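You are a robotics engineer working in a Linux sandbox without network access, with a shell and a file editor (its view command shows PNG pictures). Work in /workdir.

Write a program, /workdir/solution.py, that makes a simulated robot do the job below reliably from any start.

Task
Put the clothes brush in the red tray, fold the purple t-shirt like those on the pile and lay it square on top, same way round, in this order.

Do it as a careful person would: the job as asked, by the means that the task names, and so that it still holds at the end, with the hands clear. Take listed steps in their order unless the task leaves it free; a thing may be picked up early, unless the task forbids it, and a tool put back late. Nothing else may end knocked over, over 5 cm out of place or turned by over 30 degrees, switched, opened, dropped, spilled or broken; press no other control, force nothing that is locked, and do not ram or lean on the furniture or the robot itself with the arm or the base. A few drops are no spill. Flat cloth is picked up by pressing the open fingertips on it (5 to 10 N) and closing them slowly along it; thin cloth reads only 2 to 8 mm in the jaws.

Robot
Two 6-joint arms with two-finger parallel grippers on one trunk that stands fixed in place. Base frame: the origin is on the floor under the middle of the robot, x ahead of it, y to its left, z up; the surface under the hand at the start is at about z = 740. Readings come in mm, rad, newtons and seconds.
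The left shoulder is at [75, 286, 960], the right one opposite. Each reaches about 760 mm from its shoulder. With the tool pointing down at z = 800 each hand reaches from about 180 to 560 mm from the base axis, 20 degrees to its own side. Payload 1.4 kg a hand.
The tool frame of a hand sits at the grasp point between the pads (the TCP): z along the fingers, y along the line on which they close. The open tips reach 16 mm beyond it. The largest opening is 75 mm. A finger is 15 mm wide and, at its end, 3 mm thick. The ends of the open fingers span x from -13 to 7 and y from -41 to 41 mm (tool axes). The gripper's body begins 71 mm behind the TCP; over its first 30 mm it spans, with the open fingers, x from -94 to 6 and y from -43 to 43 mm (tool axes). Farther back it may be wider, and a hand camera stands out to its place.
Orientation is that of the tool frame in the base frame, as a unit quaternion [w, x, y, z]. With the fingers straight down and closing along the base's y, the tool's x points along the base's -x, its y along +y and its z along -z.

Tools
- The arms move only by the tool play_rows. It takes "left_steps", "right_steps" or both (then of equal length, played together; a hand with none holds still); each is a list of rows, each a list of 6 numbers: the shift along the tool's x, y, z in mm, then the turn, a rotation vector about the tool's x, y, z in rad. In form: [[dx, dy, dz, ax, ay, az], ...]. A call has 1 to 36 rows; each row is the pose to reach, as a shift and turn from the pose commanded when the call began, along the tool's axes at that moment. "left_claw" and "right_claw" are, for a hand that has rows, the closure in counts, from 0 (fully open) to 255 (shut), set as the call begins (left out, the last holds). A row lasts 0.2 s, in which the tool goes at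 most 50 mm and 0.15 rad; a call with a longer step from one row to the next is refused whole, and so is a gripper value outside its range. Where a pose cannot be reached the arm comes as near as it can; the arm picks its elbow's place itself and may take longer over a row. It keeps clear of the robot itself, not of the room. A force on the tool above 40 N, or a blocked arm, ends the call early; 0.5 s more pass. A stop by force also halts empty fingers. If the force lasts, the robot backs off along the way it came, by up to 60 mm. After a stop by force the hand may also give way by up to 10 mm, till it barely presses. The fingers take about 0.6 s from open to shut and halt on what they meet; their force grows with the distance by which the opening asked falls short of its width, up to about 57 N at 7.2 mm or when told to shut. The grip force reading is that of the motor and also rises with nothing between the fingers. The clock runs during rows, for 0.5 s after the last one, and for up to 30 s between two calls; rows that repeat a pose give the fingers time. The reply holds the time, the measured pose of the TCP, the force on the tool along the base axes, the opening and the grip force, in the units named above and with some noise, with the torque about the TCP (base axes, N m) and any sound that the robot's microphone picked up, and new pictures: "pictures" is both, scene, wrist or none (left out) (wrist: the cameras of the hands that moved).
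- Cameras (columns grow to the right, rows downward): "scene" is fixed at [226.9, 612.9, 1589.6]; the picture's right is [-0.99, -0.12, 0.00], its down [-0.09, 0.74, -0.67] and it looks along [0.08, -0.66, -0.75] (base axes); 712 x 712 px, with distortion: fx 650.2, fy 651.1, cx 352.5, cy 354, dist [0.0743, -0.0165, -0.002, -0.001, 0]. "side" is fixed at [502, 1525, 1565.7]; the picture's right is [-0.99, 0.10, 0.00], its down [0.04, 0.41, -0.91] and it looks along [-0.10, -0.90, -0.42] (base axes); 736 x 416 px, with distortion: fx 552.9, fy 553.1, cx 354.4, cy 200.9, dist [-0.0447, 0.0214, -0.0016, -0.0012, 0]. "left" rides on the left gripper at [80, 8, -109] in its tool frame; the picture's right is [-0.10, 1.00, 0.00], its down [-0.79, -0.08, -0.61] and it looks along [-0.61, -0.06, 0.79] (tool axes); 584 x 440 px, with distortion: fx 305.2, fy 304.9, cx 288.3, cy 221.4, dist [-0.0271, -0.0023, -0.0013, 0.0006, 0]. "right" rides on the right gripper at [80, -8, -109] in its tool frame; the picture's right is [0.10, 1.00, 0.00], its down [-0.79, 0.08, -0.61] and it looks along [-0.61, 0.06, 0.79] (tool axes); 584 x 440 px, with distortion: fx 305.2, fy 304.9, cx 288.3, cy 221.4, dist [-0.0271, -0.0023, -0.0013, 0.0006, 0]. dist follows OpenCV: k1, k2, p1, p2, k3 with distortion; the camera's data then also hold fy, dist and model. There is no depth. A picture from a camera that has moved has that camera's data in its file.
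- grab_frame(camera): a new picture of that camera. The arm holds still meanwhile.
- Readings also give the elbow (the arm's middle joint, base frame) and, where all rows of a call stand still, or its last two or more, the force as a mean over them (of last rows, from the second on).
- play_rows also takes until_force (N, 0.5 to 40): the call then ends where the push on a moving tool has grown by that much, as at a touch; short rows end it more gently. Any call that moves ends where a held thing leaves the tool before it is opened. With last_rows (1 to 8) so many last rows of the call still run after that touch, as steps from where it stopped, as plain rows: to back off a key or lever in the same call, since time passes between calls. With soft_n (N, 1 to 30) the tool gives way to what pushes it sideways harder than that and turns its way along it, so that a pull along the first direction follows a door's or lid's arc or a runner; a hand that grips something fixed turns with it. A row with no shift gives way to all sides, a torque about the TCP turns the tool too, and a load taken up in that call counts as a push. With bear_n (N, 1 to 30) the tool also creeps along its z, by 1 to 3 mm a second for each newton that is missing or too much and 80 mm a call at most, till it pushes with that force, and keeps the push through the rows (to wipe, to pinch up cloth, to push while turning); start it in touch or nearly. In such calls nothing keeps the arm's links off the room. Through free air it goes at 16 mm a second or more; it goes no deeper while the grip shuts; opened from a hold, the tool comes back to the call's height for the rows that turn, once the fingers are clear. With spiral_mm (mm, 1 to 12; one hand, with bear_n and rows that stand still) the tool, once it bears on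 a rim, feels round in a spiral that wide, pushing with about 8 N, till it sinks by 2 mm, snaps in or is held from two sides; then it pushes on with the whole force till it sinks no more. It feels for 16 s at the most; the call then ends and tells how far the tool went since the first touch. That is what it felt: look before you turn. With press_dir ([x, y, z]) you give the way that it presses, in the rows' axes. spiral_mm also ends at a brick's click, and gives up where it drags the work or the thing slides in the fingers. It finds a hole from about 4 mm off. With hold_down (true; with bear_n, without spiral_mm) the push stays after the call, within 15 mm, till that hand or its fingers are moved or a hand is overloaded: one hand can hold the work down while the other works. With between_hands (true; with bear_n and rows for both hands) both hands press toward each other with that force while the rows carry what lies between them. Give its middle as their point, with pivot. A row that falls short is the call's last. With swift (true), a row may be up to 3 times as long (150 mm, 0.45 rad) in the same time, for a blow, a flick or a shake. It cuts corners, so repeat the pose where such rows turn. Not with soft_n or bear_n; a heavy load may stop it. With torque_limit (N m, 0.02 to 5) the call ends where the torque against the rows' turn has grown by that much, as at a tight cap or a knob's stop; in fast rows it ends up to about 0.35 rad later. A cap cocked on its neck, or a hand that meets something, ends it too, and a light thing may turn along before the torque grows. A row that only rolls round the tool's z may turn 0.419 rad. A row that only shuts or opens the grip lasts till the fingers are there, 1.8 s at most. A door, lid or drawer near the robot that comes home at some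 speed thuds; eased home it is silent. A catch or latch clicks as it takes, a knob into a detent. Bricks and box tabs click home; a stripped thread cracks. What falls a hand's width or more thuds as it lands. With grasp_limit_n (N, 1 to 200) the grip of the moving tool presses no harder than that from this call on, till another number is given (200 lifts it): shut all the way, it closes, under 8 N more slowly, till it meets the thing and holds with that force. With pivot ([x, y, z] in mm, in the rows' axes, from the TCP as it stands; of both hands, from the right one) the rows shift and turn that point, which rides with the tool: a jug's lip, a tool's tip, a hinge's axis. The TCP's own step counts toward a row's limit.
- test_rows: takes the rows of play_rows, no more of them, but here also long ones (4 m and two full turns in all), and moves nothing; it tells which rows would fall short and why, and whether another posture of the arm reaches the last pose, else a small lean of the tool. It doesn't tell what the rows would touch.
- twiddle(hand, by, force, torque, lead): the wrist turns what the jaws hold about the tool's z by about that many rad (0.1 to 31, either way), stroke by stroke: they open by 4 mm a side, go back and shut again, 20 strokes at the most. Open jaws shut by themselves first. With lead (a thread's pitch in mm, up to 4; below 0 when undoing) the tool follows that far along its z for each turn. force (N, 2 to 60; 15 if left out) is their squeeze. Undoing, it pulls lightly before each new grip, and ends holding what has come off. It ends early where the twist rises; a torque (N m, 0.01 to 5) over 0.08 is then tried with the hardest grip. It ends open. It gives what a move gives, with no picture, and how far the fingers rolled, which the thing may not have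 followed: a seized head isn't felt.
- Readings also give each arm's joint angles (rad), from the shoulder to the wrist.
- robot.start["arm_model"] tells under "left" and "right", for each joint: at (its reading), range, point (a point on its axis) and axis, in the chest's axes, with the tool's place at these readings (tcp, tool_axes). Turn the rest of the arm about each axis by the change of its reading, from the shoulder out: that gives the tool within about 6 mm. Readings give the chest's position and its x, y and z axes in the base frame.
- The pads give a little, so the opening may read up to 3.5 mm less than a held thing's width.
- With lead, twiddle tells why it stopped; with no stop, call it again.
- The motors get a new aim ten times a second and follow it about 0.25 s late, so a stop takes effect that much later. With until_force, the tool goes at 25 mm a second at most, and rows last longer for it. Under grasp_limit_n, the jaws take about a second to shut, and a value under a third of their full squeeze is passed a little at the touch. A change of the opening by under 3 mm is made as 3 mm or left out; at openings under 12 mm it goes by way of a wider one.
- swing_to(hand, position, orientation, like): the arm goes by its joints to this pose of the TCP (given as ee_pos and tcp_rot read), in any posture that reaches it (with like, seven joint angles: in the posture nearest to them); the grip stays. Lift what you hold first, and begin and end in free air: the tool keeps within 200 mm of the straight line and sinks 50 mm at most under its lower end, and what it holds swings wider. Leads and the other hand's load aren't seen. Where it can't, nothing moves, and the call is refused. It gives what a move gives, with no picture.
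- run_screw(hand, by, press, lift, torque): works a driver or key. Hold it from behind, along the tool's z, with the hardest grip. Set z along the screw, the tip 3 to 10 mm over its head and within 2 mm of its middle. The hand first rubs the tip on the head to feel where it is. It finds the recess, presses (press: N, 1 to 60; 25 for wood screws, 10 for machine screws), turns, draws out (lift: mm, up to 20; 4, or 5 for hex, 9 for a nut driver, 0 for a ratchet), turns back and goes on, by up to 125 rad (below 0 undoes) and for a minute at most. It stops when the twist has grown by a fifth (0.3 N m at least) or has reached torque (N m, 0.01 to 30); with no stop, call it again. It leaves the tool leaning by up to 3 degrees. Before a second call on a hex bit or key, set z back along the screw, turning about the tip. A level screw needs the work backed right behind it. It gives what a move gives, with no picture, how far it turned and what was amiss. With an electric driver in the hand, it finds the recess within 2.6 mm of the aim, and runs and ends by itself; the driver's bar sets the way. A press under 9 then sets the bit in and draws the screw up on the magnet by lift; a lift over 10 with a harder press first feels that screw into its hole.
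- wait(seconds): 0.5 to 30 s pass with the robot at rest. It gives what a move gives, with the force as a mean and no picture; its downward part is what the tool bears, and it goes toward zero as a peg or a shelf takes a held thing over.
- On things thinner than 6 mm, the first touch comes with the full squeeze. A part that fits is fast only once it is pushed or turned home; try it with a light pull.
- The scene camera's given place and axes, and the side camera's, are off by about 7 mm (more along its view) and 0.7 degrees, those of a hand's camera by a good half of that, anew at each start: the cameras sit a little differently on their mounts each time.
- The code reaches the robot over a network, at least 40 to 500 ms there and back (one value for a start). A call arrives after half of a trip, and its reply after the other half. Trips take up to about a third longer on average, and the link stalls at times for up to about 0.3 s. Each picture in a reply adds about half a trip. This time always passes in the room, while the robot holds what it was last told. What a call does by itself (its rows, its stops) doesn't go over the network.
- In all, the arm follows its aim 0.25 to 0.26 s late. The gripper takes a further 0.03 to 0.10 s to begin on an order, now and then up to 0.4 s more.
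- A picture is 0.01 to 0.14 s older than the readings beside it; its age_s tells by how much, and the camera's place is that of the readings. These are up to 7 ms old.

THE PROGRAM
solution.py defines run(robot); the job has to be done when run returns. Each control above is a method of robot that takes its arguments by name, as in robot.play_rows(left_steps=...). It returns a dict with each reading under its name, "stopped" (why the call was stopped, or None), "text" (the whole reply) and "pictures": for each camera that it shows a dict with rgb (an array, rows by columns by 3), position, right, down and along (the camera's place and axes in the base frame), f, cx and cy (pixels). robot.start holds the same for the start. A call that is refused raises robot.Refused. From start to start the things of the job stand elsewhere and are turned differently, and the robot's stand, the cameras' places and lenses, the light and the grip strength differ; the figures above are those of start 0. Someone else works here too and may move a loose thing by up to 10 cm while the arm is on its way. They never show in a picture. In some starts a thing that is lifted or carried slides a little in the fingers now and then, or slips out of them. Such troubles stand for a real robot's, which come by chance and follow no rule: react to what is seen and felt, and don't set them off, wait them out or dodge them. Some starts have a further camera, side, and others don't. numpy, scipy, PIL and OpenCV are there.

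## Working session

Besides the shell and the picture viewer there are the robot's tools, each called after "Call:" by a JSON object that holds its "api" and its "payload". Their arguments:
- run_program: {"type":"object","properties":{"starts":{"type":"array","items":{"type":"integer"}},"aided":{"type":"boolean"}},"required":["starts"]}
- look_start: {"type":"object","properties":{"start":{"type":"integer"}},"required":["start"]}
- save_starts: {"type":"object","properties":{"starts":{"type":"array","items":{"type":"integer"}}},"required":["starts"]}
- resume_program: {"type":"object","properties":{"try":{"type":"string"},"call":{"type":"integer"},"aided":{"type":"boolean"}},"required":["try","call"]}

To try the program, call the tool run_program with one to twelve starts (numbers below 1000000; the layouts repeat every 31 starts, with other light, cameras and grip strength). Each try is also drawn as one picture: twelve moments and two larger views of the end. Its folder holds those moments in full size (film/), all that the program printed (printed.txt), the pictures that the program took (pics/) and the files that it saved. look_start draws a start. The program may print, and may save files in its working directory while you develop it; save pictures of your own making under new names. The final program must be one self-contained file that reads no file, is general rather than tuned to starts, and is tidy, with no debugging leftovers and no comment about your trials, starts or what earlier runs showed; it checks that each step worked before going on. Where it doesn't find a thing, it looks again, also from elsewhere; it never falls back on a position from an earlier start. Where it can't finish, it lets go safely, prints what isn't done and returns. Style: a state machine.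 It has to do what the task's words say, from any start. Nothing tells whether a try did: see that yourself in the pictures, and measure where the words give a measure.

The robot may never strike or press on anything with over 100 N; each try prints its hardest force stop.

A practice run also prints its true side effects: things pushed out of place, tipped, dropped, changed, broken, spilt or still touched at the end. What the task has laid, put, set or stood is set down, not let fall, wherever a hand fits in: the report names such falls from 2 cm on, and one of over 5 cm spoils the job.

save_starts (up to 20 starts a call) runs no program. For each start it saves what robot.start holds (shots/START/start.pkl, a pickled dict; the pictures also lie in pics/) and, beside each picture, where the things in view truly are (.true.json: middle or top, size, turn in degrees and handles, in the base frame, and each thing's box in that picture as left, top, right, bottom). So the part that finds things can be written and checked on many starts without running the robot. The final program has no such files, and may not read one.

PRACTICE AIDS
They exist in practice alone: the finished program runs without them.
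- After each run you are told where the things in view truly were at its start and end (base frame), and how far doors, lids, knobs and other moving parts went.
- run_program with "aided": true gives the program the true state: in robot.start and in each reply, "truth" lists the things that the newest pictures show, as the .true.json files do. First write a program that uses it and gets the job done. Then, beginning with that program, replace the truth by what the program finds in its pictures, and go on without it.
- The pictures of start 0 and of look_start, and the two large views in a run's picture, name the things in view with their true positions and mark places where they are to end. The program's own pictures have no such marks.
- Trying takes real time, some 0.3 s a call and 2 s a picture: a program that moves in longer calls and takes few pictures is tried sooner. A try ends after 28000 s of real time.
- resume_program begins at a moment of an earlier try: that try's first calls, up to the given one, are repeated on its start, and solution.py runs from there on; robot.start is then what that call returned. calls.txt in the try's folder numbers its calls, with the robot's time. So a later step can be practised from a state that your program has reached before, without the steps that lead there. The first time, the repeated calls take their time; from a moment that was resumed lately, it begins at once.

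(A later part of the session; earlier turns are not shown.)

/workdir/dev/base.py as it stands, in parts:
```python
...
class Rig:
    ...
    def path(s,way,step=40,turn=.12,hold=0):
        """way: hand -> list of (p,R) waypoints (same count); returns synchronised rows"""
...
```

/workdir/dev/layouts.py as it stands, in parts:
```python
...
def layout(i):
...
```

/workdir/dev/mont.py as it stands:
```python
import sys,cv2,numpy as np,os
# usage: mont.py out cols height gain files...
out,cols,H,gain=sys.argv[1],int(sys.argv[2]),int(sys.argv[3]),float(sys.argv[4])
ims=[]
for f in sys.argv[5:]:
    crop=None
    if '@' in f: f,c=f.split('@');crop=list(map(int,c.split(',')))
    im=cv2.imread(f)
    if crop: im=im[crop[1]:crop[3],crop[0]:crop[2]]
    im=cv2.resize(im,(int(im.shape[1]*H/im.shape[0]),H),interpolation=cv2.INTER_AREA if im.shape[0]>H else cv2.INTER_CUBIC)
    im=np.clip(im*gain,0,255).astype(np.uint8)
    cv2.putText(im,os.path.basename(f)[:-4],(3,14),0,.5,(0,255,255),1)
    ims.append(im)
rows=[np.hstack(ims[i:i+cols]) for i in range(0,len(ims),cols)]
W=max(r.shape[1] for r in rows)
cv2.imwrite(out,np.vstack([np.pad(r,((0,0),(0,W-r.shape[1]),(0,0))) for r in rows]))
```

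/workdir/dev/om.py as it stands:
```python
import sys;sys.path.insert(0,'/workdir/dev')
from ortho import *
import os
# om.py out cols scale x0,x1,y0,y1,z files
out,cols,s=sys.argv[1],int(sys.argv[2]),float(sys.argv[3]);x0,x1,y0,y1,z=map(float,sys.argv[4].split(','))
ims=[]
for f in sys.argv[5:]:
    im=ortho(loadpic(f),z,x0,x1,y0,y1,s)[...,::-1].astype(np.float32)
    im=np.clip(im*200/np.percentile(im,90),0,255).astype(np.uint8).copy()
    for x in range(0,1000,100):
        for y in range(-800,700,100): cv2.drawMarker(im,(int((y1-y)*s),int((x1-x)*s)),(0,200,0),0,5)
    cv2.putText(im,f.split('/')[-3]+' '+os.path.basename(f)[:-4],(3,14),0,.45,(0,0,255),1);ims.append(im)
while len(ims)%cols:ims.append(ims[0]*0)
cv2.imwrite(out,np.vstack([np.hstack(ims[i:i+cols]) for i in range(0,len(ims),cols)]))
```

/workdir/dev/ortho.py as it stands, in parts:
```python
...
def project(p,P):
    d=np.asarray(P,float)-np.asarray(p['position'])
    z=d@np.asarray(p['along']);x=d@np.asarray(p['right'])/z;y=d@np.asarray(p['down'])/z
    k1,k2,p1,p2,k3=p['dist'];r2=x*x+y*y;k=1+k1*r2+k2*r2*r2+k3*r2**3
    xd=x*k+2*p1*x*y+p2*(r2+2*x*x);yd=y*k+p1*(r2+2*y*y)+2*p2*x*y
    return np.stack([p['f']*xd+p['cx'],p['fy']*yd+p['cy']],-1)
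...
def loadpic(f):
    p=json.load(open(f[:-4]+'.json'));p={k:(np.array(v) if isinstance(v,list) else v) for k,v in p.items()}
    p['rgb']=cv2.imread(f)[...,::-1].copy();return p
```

Call:
{"api": "run_program", "payload": {"starts": [0,25,22,1,2,10,14,24,30,8,18,28], "aided": true}}

```text
start 0: the program ran to its end; ended at 232 s after 109 calls; force stops 0; side effects: none; picture: runs/020_start0/film.png
truly, at the start (base frame, mm): clothes brush middle [711.0, -438.0, 757.0], turned -27.0 degrees; red tray top [315.0, 295.0, 744.0], turned -90.0 degrees; purple t-shirt middle [444.0, -40.0, 742.0], its own corners (two of the hem, then the upper outer ends) [[184.0, 142.0, 742.0], [184.0, -222.0, 743.0], [571.0, -315.0, 743.0], [571.0, 234.0, 743.0]], the middle of its top edge [668.0, -40.0, 742.0], 100% lying open; folded purple t-shirt middle [428.0, -477.0, 771.0], turned -96.0 degrees; folded purple t-shirt middle [425.0, -478.0, 750.0], turned -99.0 degrees; red tray middle [315.0, 295.0, 754.0], turned -90.0 degrees
truly, at the end (base frame, mm): clothes brush middle [315.0, 294.0, 761.0], turned -90.0 degrees; red tray top [315.0, 295.0, 744.0], turned -90.0 degrees; purple t-shirt middle [409.0, -451.0, 796.0], its own corners (two of the hem, then the upper outer ends) [[565.0, -390.0, 784.0], [513.0, -541.0, 789.0], [440.0, -414.0, 791.0], [450.0, -471.0, 800.0]], the middle of its top edge [517.0, -485.0, 800.0], 30% lying open; folded purple t-shirt middle [418.0, -461.0, 771.0], turned -99.0 degrees; folded purple t-shirt middle [416.0, -471.0, 750.0], turned -100.0 degrees; red tray middle [315.0, 295.0, 754.0], turned -90.0 degrees
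Not done: shirt folded, shirt on the pile
t 231.8

start 25: the program ran to its end; ended at 229 s after 118 calls; force stops 0; side effects: none; picture: runs/020_start25/film.png
truly, at the start (base frame, mm): clothes brush middle [741.0, -464.0, 757.0], turned 170.0 degrees; red tray top [315.0, 295.0, 744.0], turned -90.0 degrees; purple t-shirt middle [444.0, -40.0, 742.0], its own corners (two of the hem, then the upper outer ends) [[184.0, 142.0, 742.0], [184.0, -222.0, 743.0], [571.0, -315.0, 743.0], [571.0, 234.0, 743.0]], the middle of its top edge [668.0, -40.0, 742.0], 100% lying open; folded purple t-shirt middle [350.0, -478.0, 771.0], turned -116.0 degrees; folded purple t-shirt middle [349.0, -469.0, 750.0], turned -119.0 degrees; red tray middle [315.0, 295.0, 754.0], turned -90.0 degrees
truly, at the end (base frame, mm): clothes brush middle [316.0, 291.0, 761.0], turned 90.0 degrees; red tray top [315.0, 295.0, 744.0], turned -90.0 degrees; purple t-shirt middle [319.0, -468.0, 794.0], its own corners (two of the hem, then the upper outer ends) [[474.0, -470.0, 793.0], [403.0, -594.0, 777.0], [360.0, -432.0, 797.0], [346.0, -511.0, 801.0]], the middle of its top edge [405.0, -547.0, 798.0], 28% lying open; folded purple t-shirt middle [333.0, -458.0, 771.0], turned -120.0 degrees; folded purple t-shirt middle [329.0, -455.0, 750.0], turned -122.0 degrees; red tray middle [315.0, 295.0, 754.0], turned -90.0 degrees
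Not done: shirt folded, shirt on the pile
t 228.9

start 22: the program ran to its end; ended at 241 s after 127 calls; force stops 0; side effects: none; picture: runs/020_start22/film.png
truly, at the start (base frame, mm): clothes brush middle [694.0, -274.0, 757.0], turned -179.0 degrees; red tray top [365.0, 395.0, 744.0], turned -90.0 degrees; purple t-shirt middle [494.0, 60.0, 742.0], its own corners (two of the hem, then the upper outer ends) [[234.0, 242.0, 742.0], [234.0, -122.0, 743.0], [621.0, -215.0, 743.0], [621.0, 334.0, 743.0]], the middle of its top edge [718.0, 60.0, 742.0], 100% lying open; folded purple t-shirt middle [377.0, -351.0, 771.0], turned -93.0 degrees; folded purple t-shirt middle [375.0, -351.0, 750.0], turned -96.0 degrees; red tray middle [365.0, 395.0, 754.0], turned -90.0 degrees
truly, at the end (base frame, mm): clothes brush middle [367.0, 390.0, 761.0], turned 91.0 degrees; red tray top [365.0, 395.0, 744.0], turned -90.0 degrees; purple t-shirt middle [366.0, -350.0, 793.0], its own corners (two of the hem, then the upper outer ends) [[493.0, -226.0, 758.0], [489.0, -435.0, 792.0], [407.0, -323.0, 786.0], [403.0, -384.0, 803.0]], the middle of its top edge [482.0, -389.0, 795.0], 30% lying open; red tray middle [365.0, 395.0, 754.0], turned -90.0 degrees; folded purple t-shirt middle [374.0, -343.0, 771.0], turned -95.0 degrees; folded purple t-shirt middle [372.0, -350.0, 750.0], turned -97.0 degrees
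Not done: shirt folded, shirt on the pile
t 240.5

start 1: the program ran to its end; ended at 276 s after 153 calls; force stops 0; side effects: none; picture: runs/020_start1/film.png
truly, at the start (base frame, mm): clothes brush middle [625.0, -345.0, 757.0], turned 123.0 degrees; red tray top [315.0, 445.0, 744.0], turned -90.0 degrees; purple t-shirt middle [444.0, 110.0, 742.0], its own corners (two of the hem, then the upper outer ends) [[184.0, 292.0, 742.0], [184.0, -72.0, 743.0], [571.0, -165.0, 743.0], [571.0, 384.0, 743.0]], the middle of its top edge [668.0, 110.0, 742.0], 100% lying open; red tray middle [315.0, 445.0, 754.0], turned -90.0 degrees; folded purple t-shirt middle [356.0, -301.0, 771.0], turned -107.0 degrees; folded purple t-shirt middle [355.0, -299.0, 750.0], turned -109.0 degrees
truly, at the end (base frame, mm): clothes brush middle [291.0, 444.0, 766.0], turned 179.0 degrees; red tray top [315.0, 445.0, 744.0], turned -90.0 degrees; purple t-shirt middle [341.0, -261.0, 795.0], its own corners (two of the hem, then the upper outer ends) [[491.0, -191.0, 758.0], [449.0, -364.0, 792.0], [375.0, -273.0, 795.0], [396.0, -303.0, 801.0]], the middle of its top edge [442.0, -315.0, 799.0], 27% lying open; red tray middle [315.0, 445.0, 754.0], turned -90.0 degrees; folded purple t-shirt middle [353.0, -282.0, 771.0], turned -106.0 degrees; folded purple t-shirt middle [353.0, -282.0, 750.0], turned -107.0 degrees
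pass_brush: a finger came down on the brush
pass_brush: a finger came down on the brush
pass_brush: a finger came down on the brush
pass_brush: a finger came down on the brush
pass_brush: a finger came down on the brush
pass_brush: the move was stopped: stopped in row 11 (right hand): the held thing left the tool; the commanded pose is now the measured one
Not done: shirt folded, shirt on the pile
t 276.2

start 2: the program ran to its end; ended at 215 s after 110 calls; force stops 0; side effects: none; picture: runs/020_start2/film.png
truly, at the start (base frame, mm): clothes brush middle [612.0, -432.0, 757.0], turned -29.0 degrees; red tray top [315.0, 295.0, 744.0], turned -90.0 degrees; purple t-shirt middle [444.0, -40.0, 742.0], its own corners (two of the hem, then the upper outer ends) [[184.0, 142.0, 742.0], [184.0, -222.0, 743.0], [571.0, -315.0, 743.0], [571.0, 234.0, 743.0]], the middle of its top edge [668.0, -40.0, 742.0], 100% lying open; folded purple t-shirt middle [348.0, -462.0, 771.0], turned -90.0 degrees; folded purple t-shirt middle [345.0, -459.0, 750.0], turned -92.0 degrees; red tray middle [315.0, 295.0, 754.0], turned -90.0 degrees
truly, at the end (base frame, mm): clothes brush middle [315.0, 290.0, 761.0], turned -87.0 degrees; red tray top [315.0, 295.0, 744.0], turned -90.0 degrees; purple t-shirt middle [344.0, -432.0, 792.0], its own corners (two of the hem, then the upper outer ends) [[476.0, -324.0, 763.0], [477.0, -535.0, 792.0], [368.0, -381.0, 791.0], [396.0, -460.0, 788.0]], the middle of its top edge [456.0, -459.0, 790.0], 28% lying open; folded purple t-shirt middle [346.0, -441.0, 771.0], turned -92.0 degrees; folded purple t-shirt middle [344.0, -443.0, 750.0], turned -93.0 degrees; red tray middle [315.0, 295.0,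 754.0], turned -90.0 degrees
pass_brush: a finger came down on the brush
Not done: shirt folded, shirt on the pile
t 214.4

start 10: the program ran to its end; ended at 212 s after 107 calls; force stops 0; side effects: tee pile was pushed out of place; picture: runs/020_start10/film.png
truly, at the start (base frame, mm): clothes brush middle [643.0, -463.0, 757.0], turned -122.0 degrees; red tray top [315.0, 345.0, 744.0], turned -90.0 degrees; purple t-shirt middle [444.0, 10.0, 742.0], its own corners (two of the hem, then the upper outer ends) [[184.0, 192.0, 742.0], [184.0, -172.0, 743.0], [571.0, -265.0, 743.0], [571.0, 284.0, 743.0]], the middle of its top edge [668.0, 10.0, 742.0], 100% lying open; folded purple t-shirt middle [325.0, -393.0, 771.0], turned -90.0 degrees; folded purple t-shirt middle [322.0, -390.0, 750.0], turned -92.0 degrees; red tray middle [315.0, 345.0, 754.0], turned -90.0 degrees
truly, at the end (base frame, mm): clothes brush middle [325.0, 363.0, 761.0], turned -91.0 degrees; red tray top [316.0, 348.0, 744.0], turned -90.0 degrees; purple t-shirt middle [307.0, -376.0, 798.0], its own corners (two of the hem, then the upper outer ends) [[428.0, -291.0, 802.0], [409.0, -432.0, 777.0], [351.0, -333.0, 806.0], [340.0, -421.0, 792.0]], the middle of its top edge [430.0, -388.0, 785.0], 26% lying open; folded purple t-shirt middle [323.0, -378.0, 770.0], turned -94.0 degrees; red tray middle [316.0, 348.0, 754.0], turned -90.0 degrees; folded purple t-shirt middle [323.0, -279.0, 750.0], turned -93.0 degrees
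Not done: shirt folded, shirt on the pile
t 211.2

start 14: the program ran to its end; ended at 249 s after 116 calls; force stops 1, the hardest at 40 N; side effects: none; picture: runs/020_start14/film.png
truly, at the start (base frame, mm): clothes brush middle [697.0, -366.0, 757.0], turned 121.0 degrees; red tray top [315.0, 395.0, 744.0], turned -90.0 degrees; purple t-shirt middle [444.0, 60.0, 742.0], its own corners (two of the hem, then the upper outer ends) [[184.0, 242.0, 742.0], [184.0, -122.0, 743.0], [571.0, -215.0, 743.0], [571.0, 334.0, 743.0]], the middle of its top edge [668.0, 60.0, 742.0], 100% lying open; folded purple t-shirt middle [385.0, -374.0, 771.0], turned -88.0 degrees; folded purple t-shirt middle [382.0, -370.0, 750.0], turned -91.0 degrees; red tray middle [315.0, 395.0, 754.0], turned -90.0 degrees
truly, at the end (base frame, mm): clothes brush middle [309.0, 395.0, 761.0], turned 83.0 degrees; red tray top [315.0, 395.0, 744.0], turned -90.0 degrees; purple t-shirt middle [388.0, -384.0, 794.0], its own corners (two of the hem, then the upper outer ends) [[525.0, -352.0, 773.0], [506.0, -454.0, 784.0], [444.0, -362.0, 789.0], [405.0, -429.0, 802.0]], the middle of its top edge [493.0, -410.0, 792.0], 27% lying open; red tray middle [315.0, 395.0, 754.0], turned -90.0 degrees; folded purple t-shirt middle [384.0, -359.0, 771.0], turned -93.0 degrees; folded purple t-shirt middle [380.0, -364.0, 750.0], turned -94.0 degrees
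return_pile: the move was stopped: stopped in row 10 (right hand): the force on the tool passed its limit at 40 N (the readings are from after the stop); the commanded pose is now the measured one
Not done: shirt folded, shirt on the pile
t 248.4

start 24: the program ran to its end; ended at 221 s after 123 calls; force stops 0; side effects: none; picture: runs/020_start24/film.png
truly, at the start (base frame, mm): clothes brush middle [668.0, -212.0, 757.0], turned 177.0 degrees; red tray top [365.0, 445.0, 744.0], turned -90.0 degrees; purple t-shirt middle [494.0, 110.0, 742.0], its own corners (two of the hem, then the upper outer ends) [[234.0, 292.0, 742.0], [234.0, -72.0, 743.0], [621.0, -165.0, 743.0], [621.0, 384.0, 743.0]], the middle of its top edge [718.0, 110.0, 742.0], 100% lying open; folded purple t-shirt middle [378.0, -277.0, 771.0], turned -99.0 degrees; folded purple t-shirt middle [376.0, -280.0, 750.0], turned -101.0 degrees; red tray middle [365.0, 445.0, 754.0], turned -90.0 degrees
truly, at the end (base frame, mm): clothes brush middle [362.0, 437.0, 761.0], turned 91.0 degrees; red tray top [365.0, 445.0, 744.0], turned -90.0 degrees; purple t-shirt middle [359.0, -264.0, 795.0], its own corners (two of the hem, then the upper outer ends) [[498.0, -176.0, 742.0], [467.0, -358.0, 794.0], [395.0, -273.0, 788.0], [418.0, -281.0, 801.0]], the middle of its top edge [470.0, -319.0, 788.0], 29% lying open; red tray middle [365.0, 445.0, 754.0], turned -90.0 degrees; folded purple t-shirt middle [366.0, -275.0, 771.0], turned -100.0 degrees; folded purple t-shirt middle [364.0, -280.0, 750.0], turned -102.0 degrees
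Not done: shirt folded, shirt on the pile
t 221.1

start 30: the program ran to its end; ended at 218 s after 104 calls; force stops 0; side effects: none; picture: runs/020_start30/film.png
truly, at the start (base frame, mm): clothes brush middle [662.0, -455.0, 757.0], turned -54.0 degrees; red tray top [315.0, 245.0, 744.0], turned -90.0 degrees; purple t-shirt middle [444.0, -90.0, 742.0], its own corners (two of the hem, then the upper outer ends) [[184.0, 92.0, 742.0], [184.0, -272.0, 743.0], [571.0, -365.0, 743.0], [571.0, 184.0, 743.0]], the middle of its top edge [668.0, -90.0, 742.0], 100% lying open; folded purple t-shirt middle [411.0, -516.0, 771.0], turned -74.0 degrees; folded purple t-shirt middle [410.0, -507.0, 750.0], turned -77.0 degrees; red tray middle [315.0, 245.0, 754.0], turned -90.0 degrees
truly, at the end (base frame, mm): clothes brush middle [316.0, 246.0, 761.0], turned -94.0 degrees; red tray top [315.0, 245.0, 744.0], turned -90.0 degrees; purple t-shirt middle [404.0, -517.0, 795.0], its own corners (two of the hem, then the upper outer ends) [[502.0, -401.0, 805.0], [524.0, -575.0, 786.0], [457.0, -475.0, 804.0], [442.0, -517.0, 786.0]], the middle of its top edge [524.0, -514.0, 785.0], 27% lying open; folded purple t-shirt middle [406.0, -507.0, 771.0], turned -81.0 degrees; folded purple t-shirt middle [408.0, -506.0, 750.0], turned -81.0 degrees; red tray middle [315.0, 245.0, 754.0], turned -90.0 degrees
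Not done: shirt folded, shirt on the pile
t 217.4

start 8: the program ran to its end; ended at 194 s after 98 calls; force stops 0; side effects: tee pile was pushed out of place; picture: runs/020_start8/film.png
truly, at the start (base frame, mm): clothes brush middle [720.0, -383.0, 757.0], turned -91.0 degrees; red tray top [365.0, 395.0, 744.0], turned -90.0 degrees; purple t-shirt middle [494.0, 60.0, 742.0], its own corners (two of the hem, then the upper outer ends) [[234.0, 242.0, 742.0], [234.0, -122.0, 743.0], [621.0, -215.0, 743.0], [621.0, 334.0, 743.0]], the middle of its top edge [718.0, 60.0, 742.0], 100% lying open; folded purple t-shirt middle [452.0, -374.0, 771.0], turned -76.0 degrees; folded purple t-shirt middle [451.0, -364.0, 750.0], turned -78.0 degrees; red tray middle [365.0, 395.0, 754.0], turned -90.0 degrees
truly, at the end (base frame, mm): clothes brush middle [361.0, 388.0, 761.0], turned -86.0 degrees; red tray top [365.0, 395.0, 744.0], turned -90.0 degrees; purple t-shirt middle [445.0, 19.0, 747.0], its own corners (two of the hem, then the upper outer ends) [[187.0, 85.0, 742.0], [188.0, -55.0, 741.0], [536.0, 83.0, 741.0], [563.0, -25.0, 747.0]], the middle of its top edge [668.0, 11.0, 742.0], 55% lying open; red tray middle [365.0, 395.0, 754.0], turned -90.0 degrees
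find_strip: the pile cannot be brought in reach of both hands
find_strip: the pile cannot be brought in reach of both hands
find_strip: the pile cannot be brought in reach of both hands
find_strip: the pile cannot be brought in reach of both hands
find_strip: the pile cannot be brought in reach of both hands
find_strip: the pile cannot be brought in reach of both hands
find_strip: the pile cannot be brought in reach of both hands
find_strip: the pile cannot be brought in reach of both hands
Not done: shirt folded, shirt on the pile
t 189.4

start 18: the program ran to its end; ended at 218 s after 104 calls; force stops 0; side effects: none; picture: runs/020_start18/film.png
truly, at the start (base frame, mm): clothes brush middle [696.0, -335.0, 757.0], turned 80.0 degrees; red tray top [315.0, 345.0, 744.0], turned -90.0 degrees; purple t-shirt middle [444.0, 10.0, 742.0], its own corners (two of the hem, then the upper outer ends) [[184.0, 192.0, 742.0], [184.0, -172.0, 743.0], [571.0, -265.0, 743.0], [571.0, 284.0, 743.0]], the middle of its top edge [668.0, 10.0, 742.0], 100% lying open; folded purple t-shirt middle [385.0, -429.0, 771.0], turned -92.0 degrees; folded purple t-shirt middle [382.0, -428.0, 750.0], turned -94.0 degrees; red tray middle [315.0, 345.0, 754.0], turned -90.0 degrees
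truly, at the end (base frame, mm): clothes brush middle [317.0, 339.0, 761.0], turned 91.0 degrees; red tray top [315.0, 345.0, 744.0], turned -90.0 degrees; purple t-shirt middle [390.0, -419.0, 792.0], its own corners (two of the hem, then the upper outer ends) [[519.0, -317.0, 785.0], [513.0, -532.0, 766.0], [424.0, -378.0, 796.0], [435.0, -450.0, 786.0]], the middle of its top edge [502.0, -446.0, 788.0], 29% lying open; red tray middle [315.0, 345.0, 754.0], turned -90.0 degrees; folded purple t-shirt middle [396.0, -412.0, 771.0], turned -94.0 degrees; folded purple t-shirt middle [393.0, -418.0, 750.0], turned -96.0 degrees
Not done: shirt folded, shirt on the pile
t 217.5

start 28: the program ran to its end; ended at 215 s after 103 calls; force stops 0; side effects: none; picture: runs/020_start28/film.png
truly, at the start (base frame, mm): clothes brush middle [631.0, -391.0, 757.0], turned 55.0 degrees; red tray top [315.0, 345.0, 744.0], turned -90.0 degrees; purple t-shirt middle [444.0, 10.0, 742.0], its own corners (two of the hem, then the upper outer ends) [[184.0, 192.0, 742.0], [184.0, -172.0, 743.0], [571.0, -265.0, 743.0], [571.0, 284.0, 743.0]], the middle of its top edge [668.0, 10.0, 742.0], 100% lying open; folded purple t-shirt middle [310.0, -350.0, 771.0], turned -91.0 degrees; folded purple t-shirt middle [307.0, -348.0, 750.0], turned -93.0 degrees; red tray middle [315.0, 345.0, 754.0], turned -90.0 degrees
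truly, at the end (base frame, mm): clothes brush middle [316.0, 353.0, 761.0], turned 88.0 degrees; red tray top [315.0, 345.0, 744.0], turned -90.0 degrees; purple t-shirt middle [314.0, -341.0, 793.0], its own corners (two of the hem, then the upper outer ends) [[443.0, -238.0, 759.0], [418.0, -421.0, 792.0], [374.0, -315.0, 789.0], [348.0, -351.0, 791.0]], the middle of its top edge [435.0, -351.0, 787.0], 29% lying open; red tray middle [315.0, 345.0, 754.0], turned -90.0 degrees; folded purple t-shirt middle [326.0, -337.0, 771.0], turned -93.0 degrees; folded purple t-shirt middle [324.0, -341.0, 750.0], turned -96.0 degrees
Not done: shirt folded, shirt on the pile
t 214.4
```

```bash
cd /workdir; ls runs | tail -16; cat > dev/pk.sh <<'E'
#!/bin/bash
# pk.sh run cam k starts...: k-th last picture of that camera, for the starts in the given order
r=$1;c=$2;k=$3;shift 3
for s in "$@"; do ls /workdir/runs/${r}_start$s/pics/*_$c.png | tail -n $k | head -1; done
E
chmod +x dev/pk.sh; S="0 25 22 1 2 10 14 24 30 8 18 28"; python3 dev/mont.py view/a.png 4 330 1.3 $(dev/pk.sh 020 right 2 $S); python3 dev/mont.py view/b.png 4 330 1.3 $(dev/pk.sh 020 right 1 $S)
```

```text
017_start5
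017_start6
017_start7
017_start8
020_start0
020_start1
020_start10
020_start14
020_start18
020_start2
020_start22
020_start24
020_start25
020_start28
020_start30
020_start8
```

View /workdir/view/b.png

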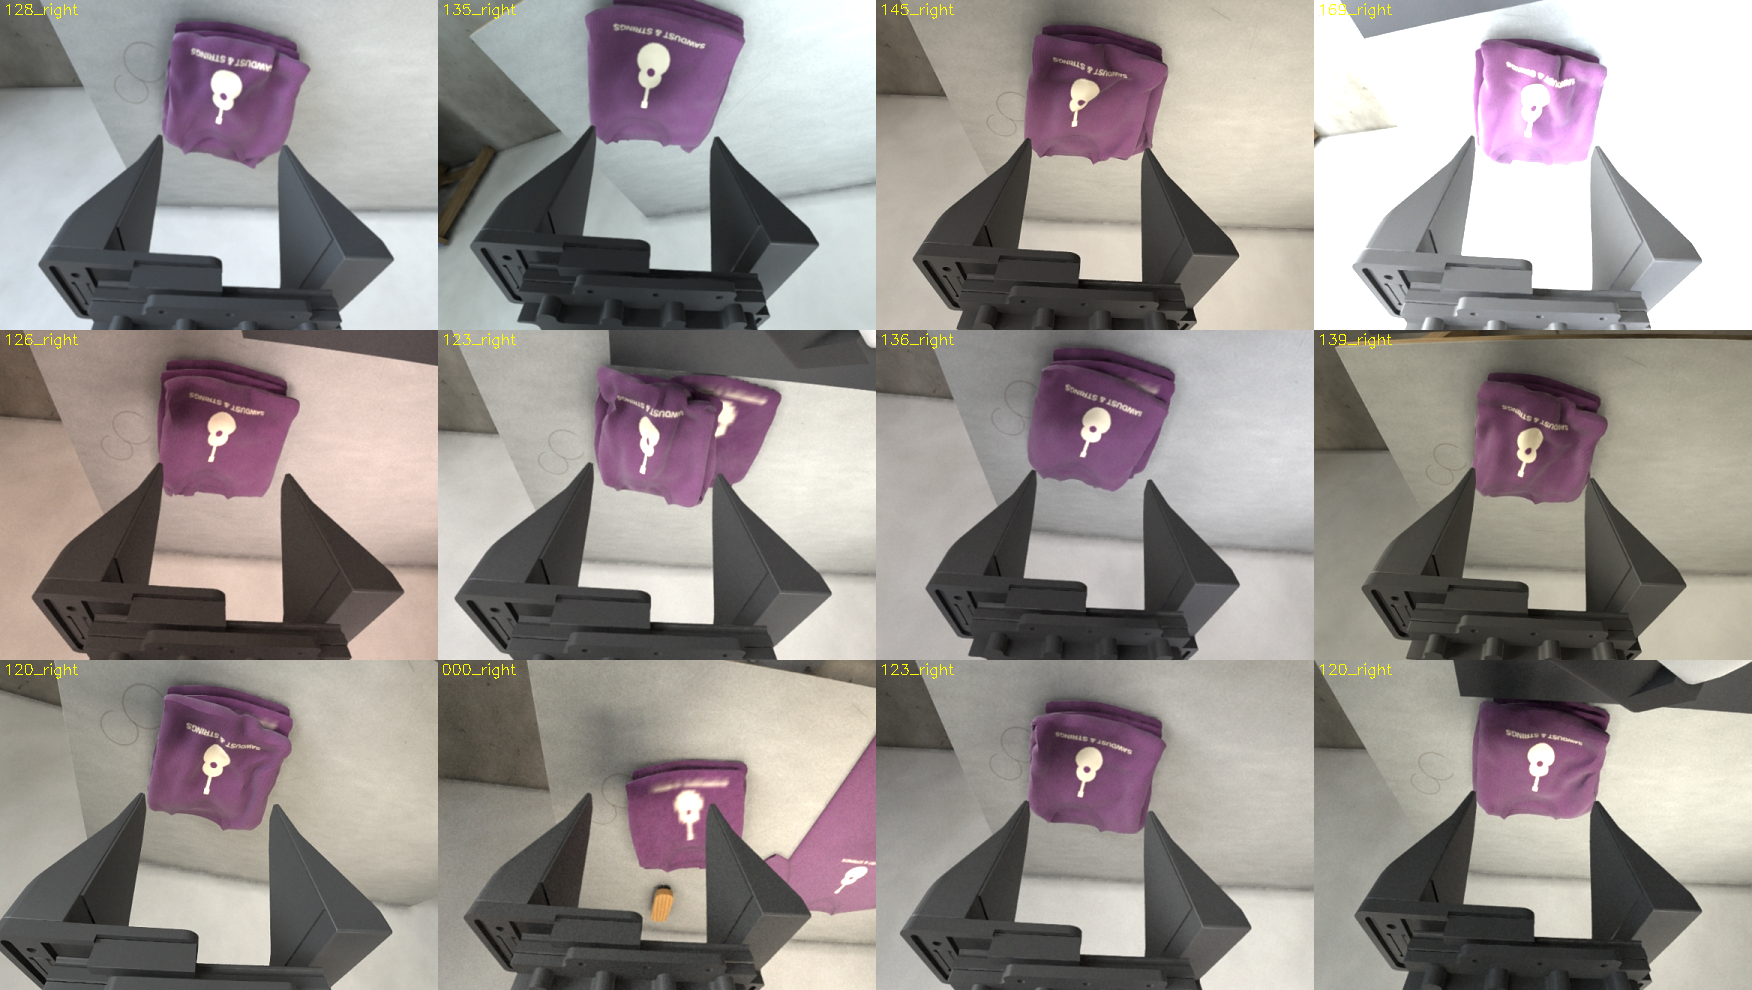

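```bash
cd /workdir; cat > dev/zoom.py <<'E'
"""zoom.py out cols size radius x,y,z|pile files: crops round a world point, enlarged"""
import sys,os,re,ast;sys.path.insert(0,'/workdir/dev')
from ortho import *
out,cols,S,R=sys.argv[1],int(sys.argv[2]),int(sys.argv[3]),float(sys.argv[4]);ims=[]
for f in sys.argv[6:]:
    p=loadpic(f);w=sys.argv[5]
    if w=='home':
        from layouts import layout
        P=np.r_[layout(int(f.split('start')[1].split('/')[0]))['pile']['centre'][:2],785.]
    else:P=np.array(w.split(','),float)
    c=project(p,P);r=R*p['f']/((P-p['position'])@p['along']);k=S/(2*r)
    im=cv2.warpAffine(p['rgb'],np.array([[k,0,S/2-k*c[0]],[0,k,S*.4-k*c[1]]]),(S,int(S*.8)),flags=cv2.INTER_CUBIC)[...,::-1].astype(np.float32)
    im=(np.clip(im/max(np.percentile(im,90),1)*.85,0,1)**.75*255).astype(np.uint8).copy()
    cv2.putText(im,f.split('/')[-3]+' '+os.path.basename(f)[:-4],(3,14),0,.45,(0,0,255),1);ims.append(im)
while len(ims)%cols:ims.append(ims[0]*0)
cv2.imwrite(out,np.vstack([np.hstack(ims[i:i+cols]) for i in range(0,len(ims),cols)]))
E
S="0 25 22 1 2 10 14 24 30 8 18 28"; python3 dev/zoom.py view/a.png 4 450 200 370,-222,785 $(dev/pk.sh 020 scene 3 $S); python3 dev/om.py view/b.png 6 0.75 130,730,-170,180,748 $(dev/pk.sh 020 scene 5 $S)
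```

```text
(no output)
```

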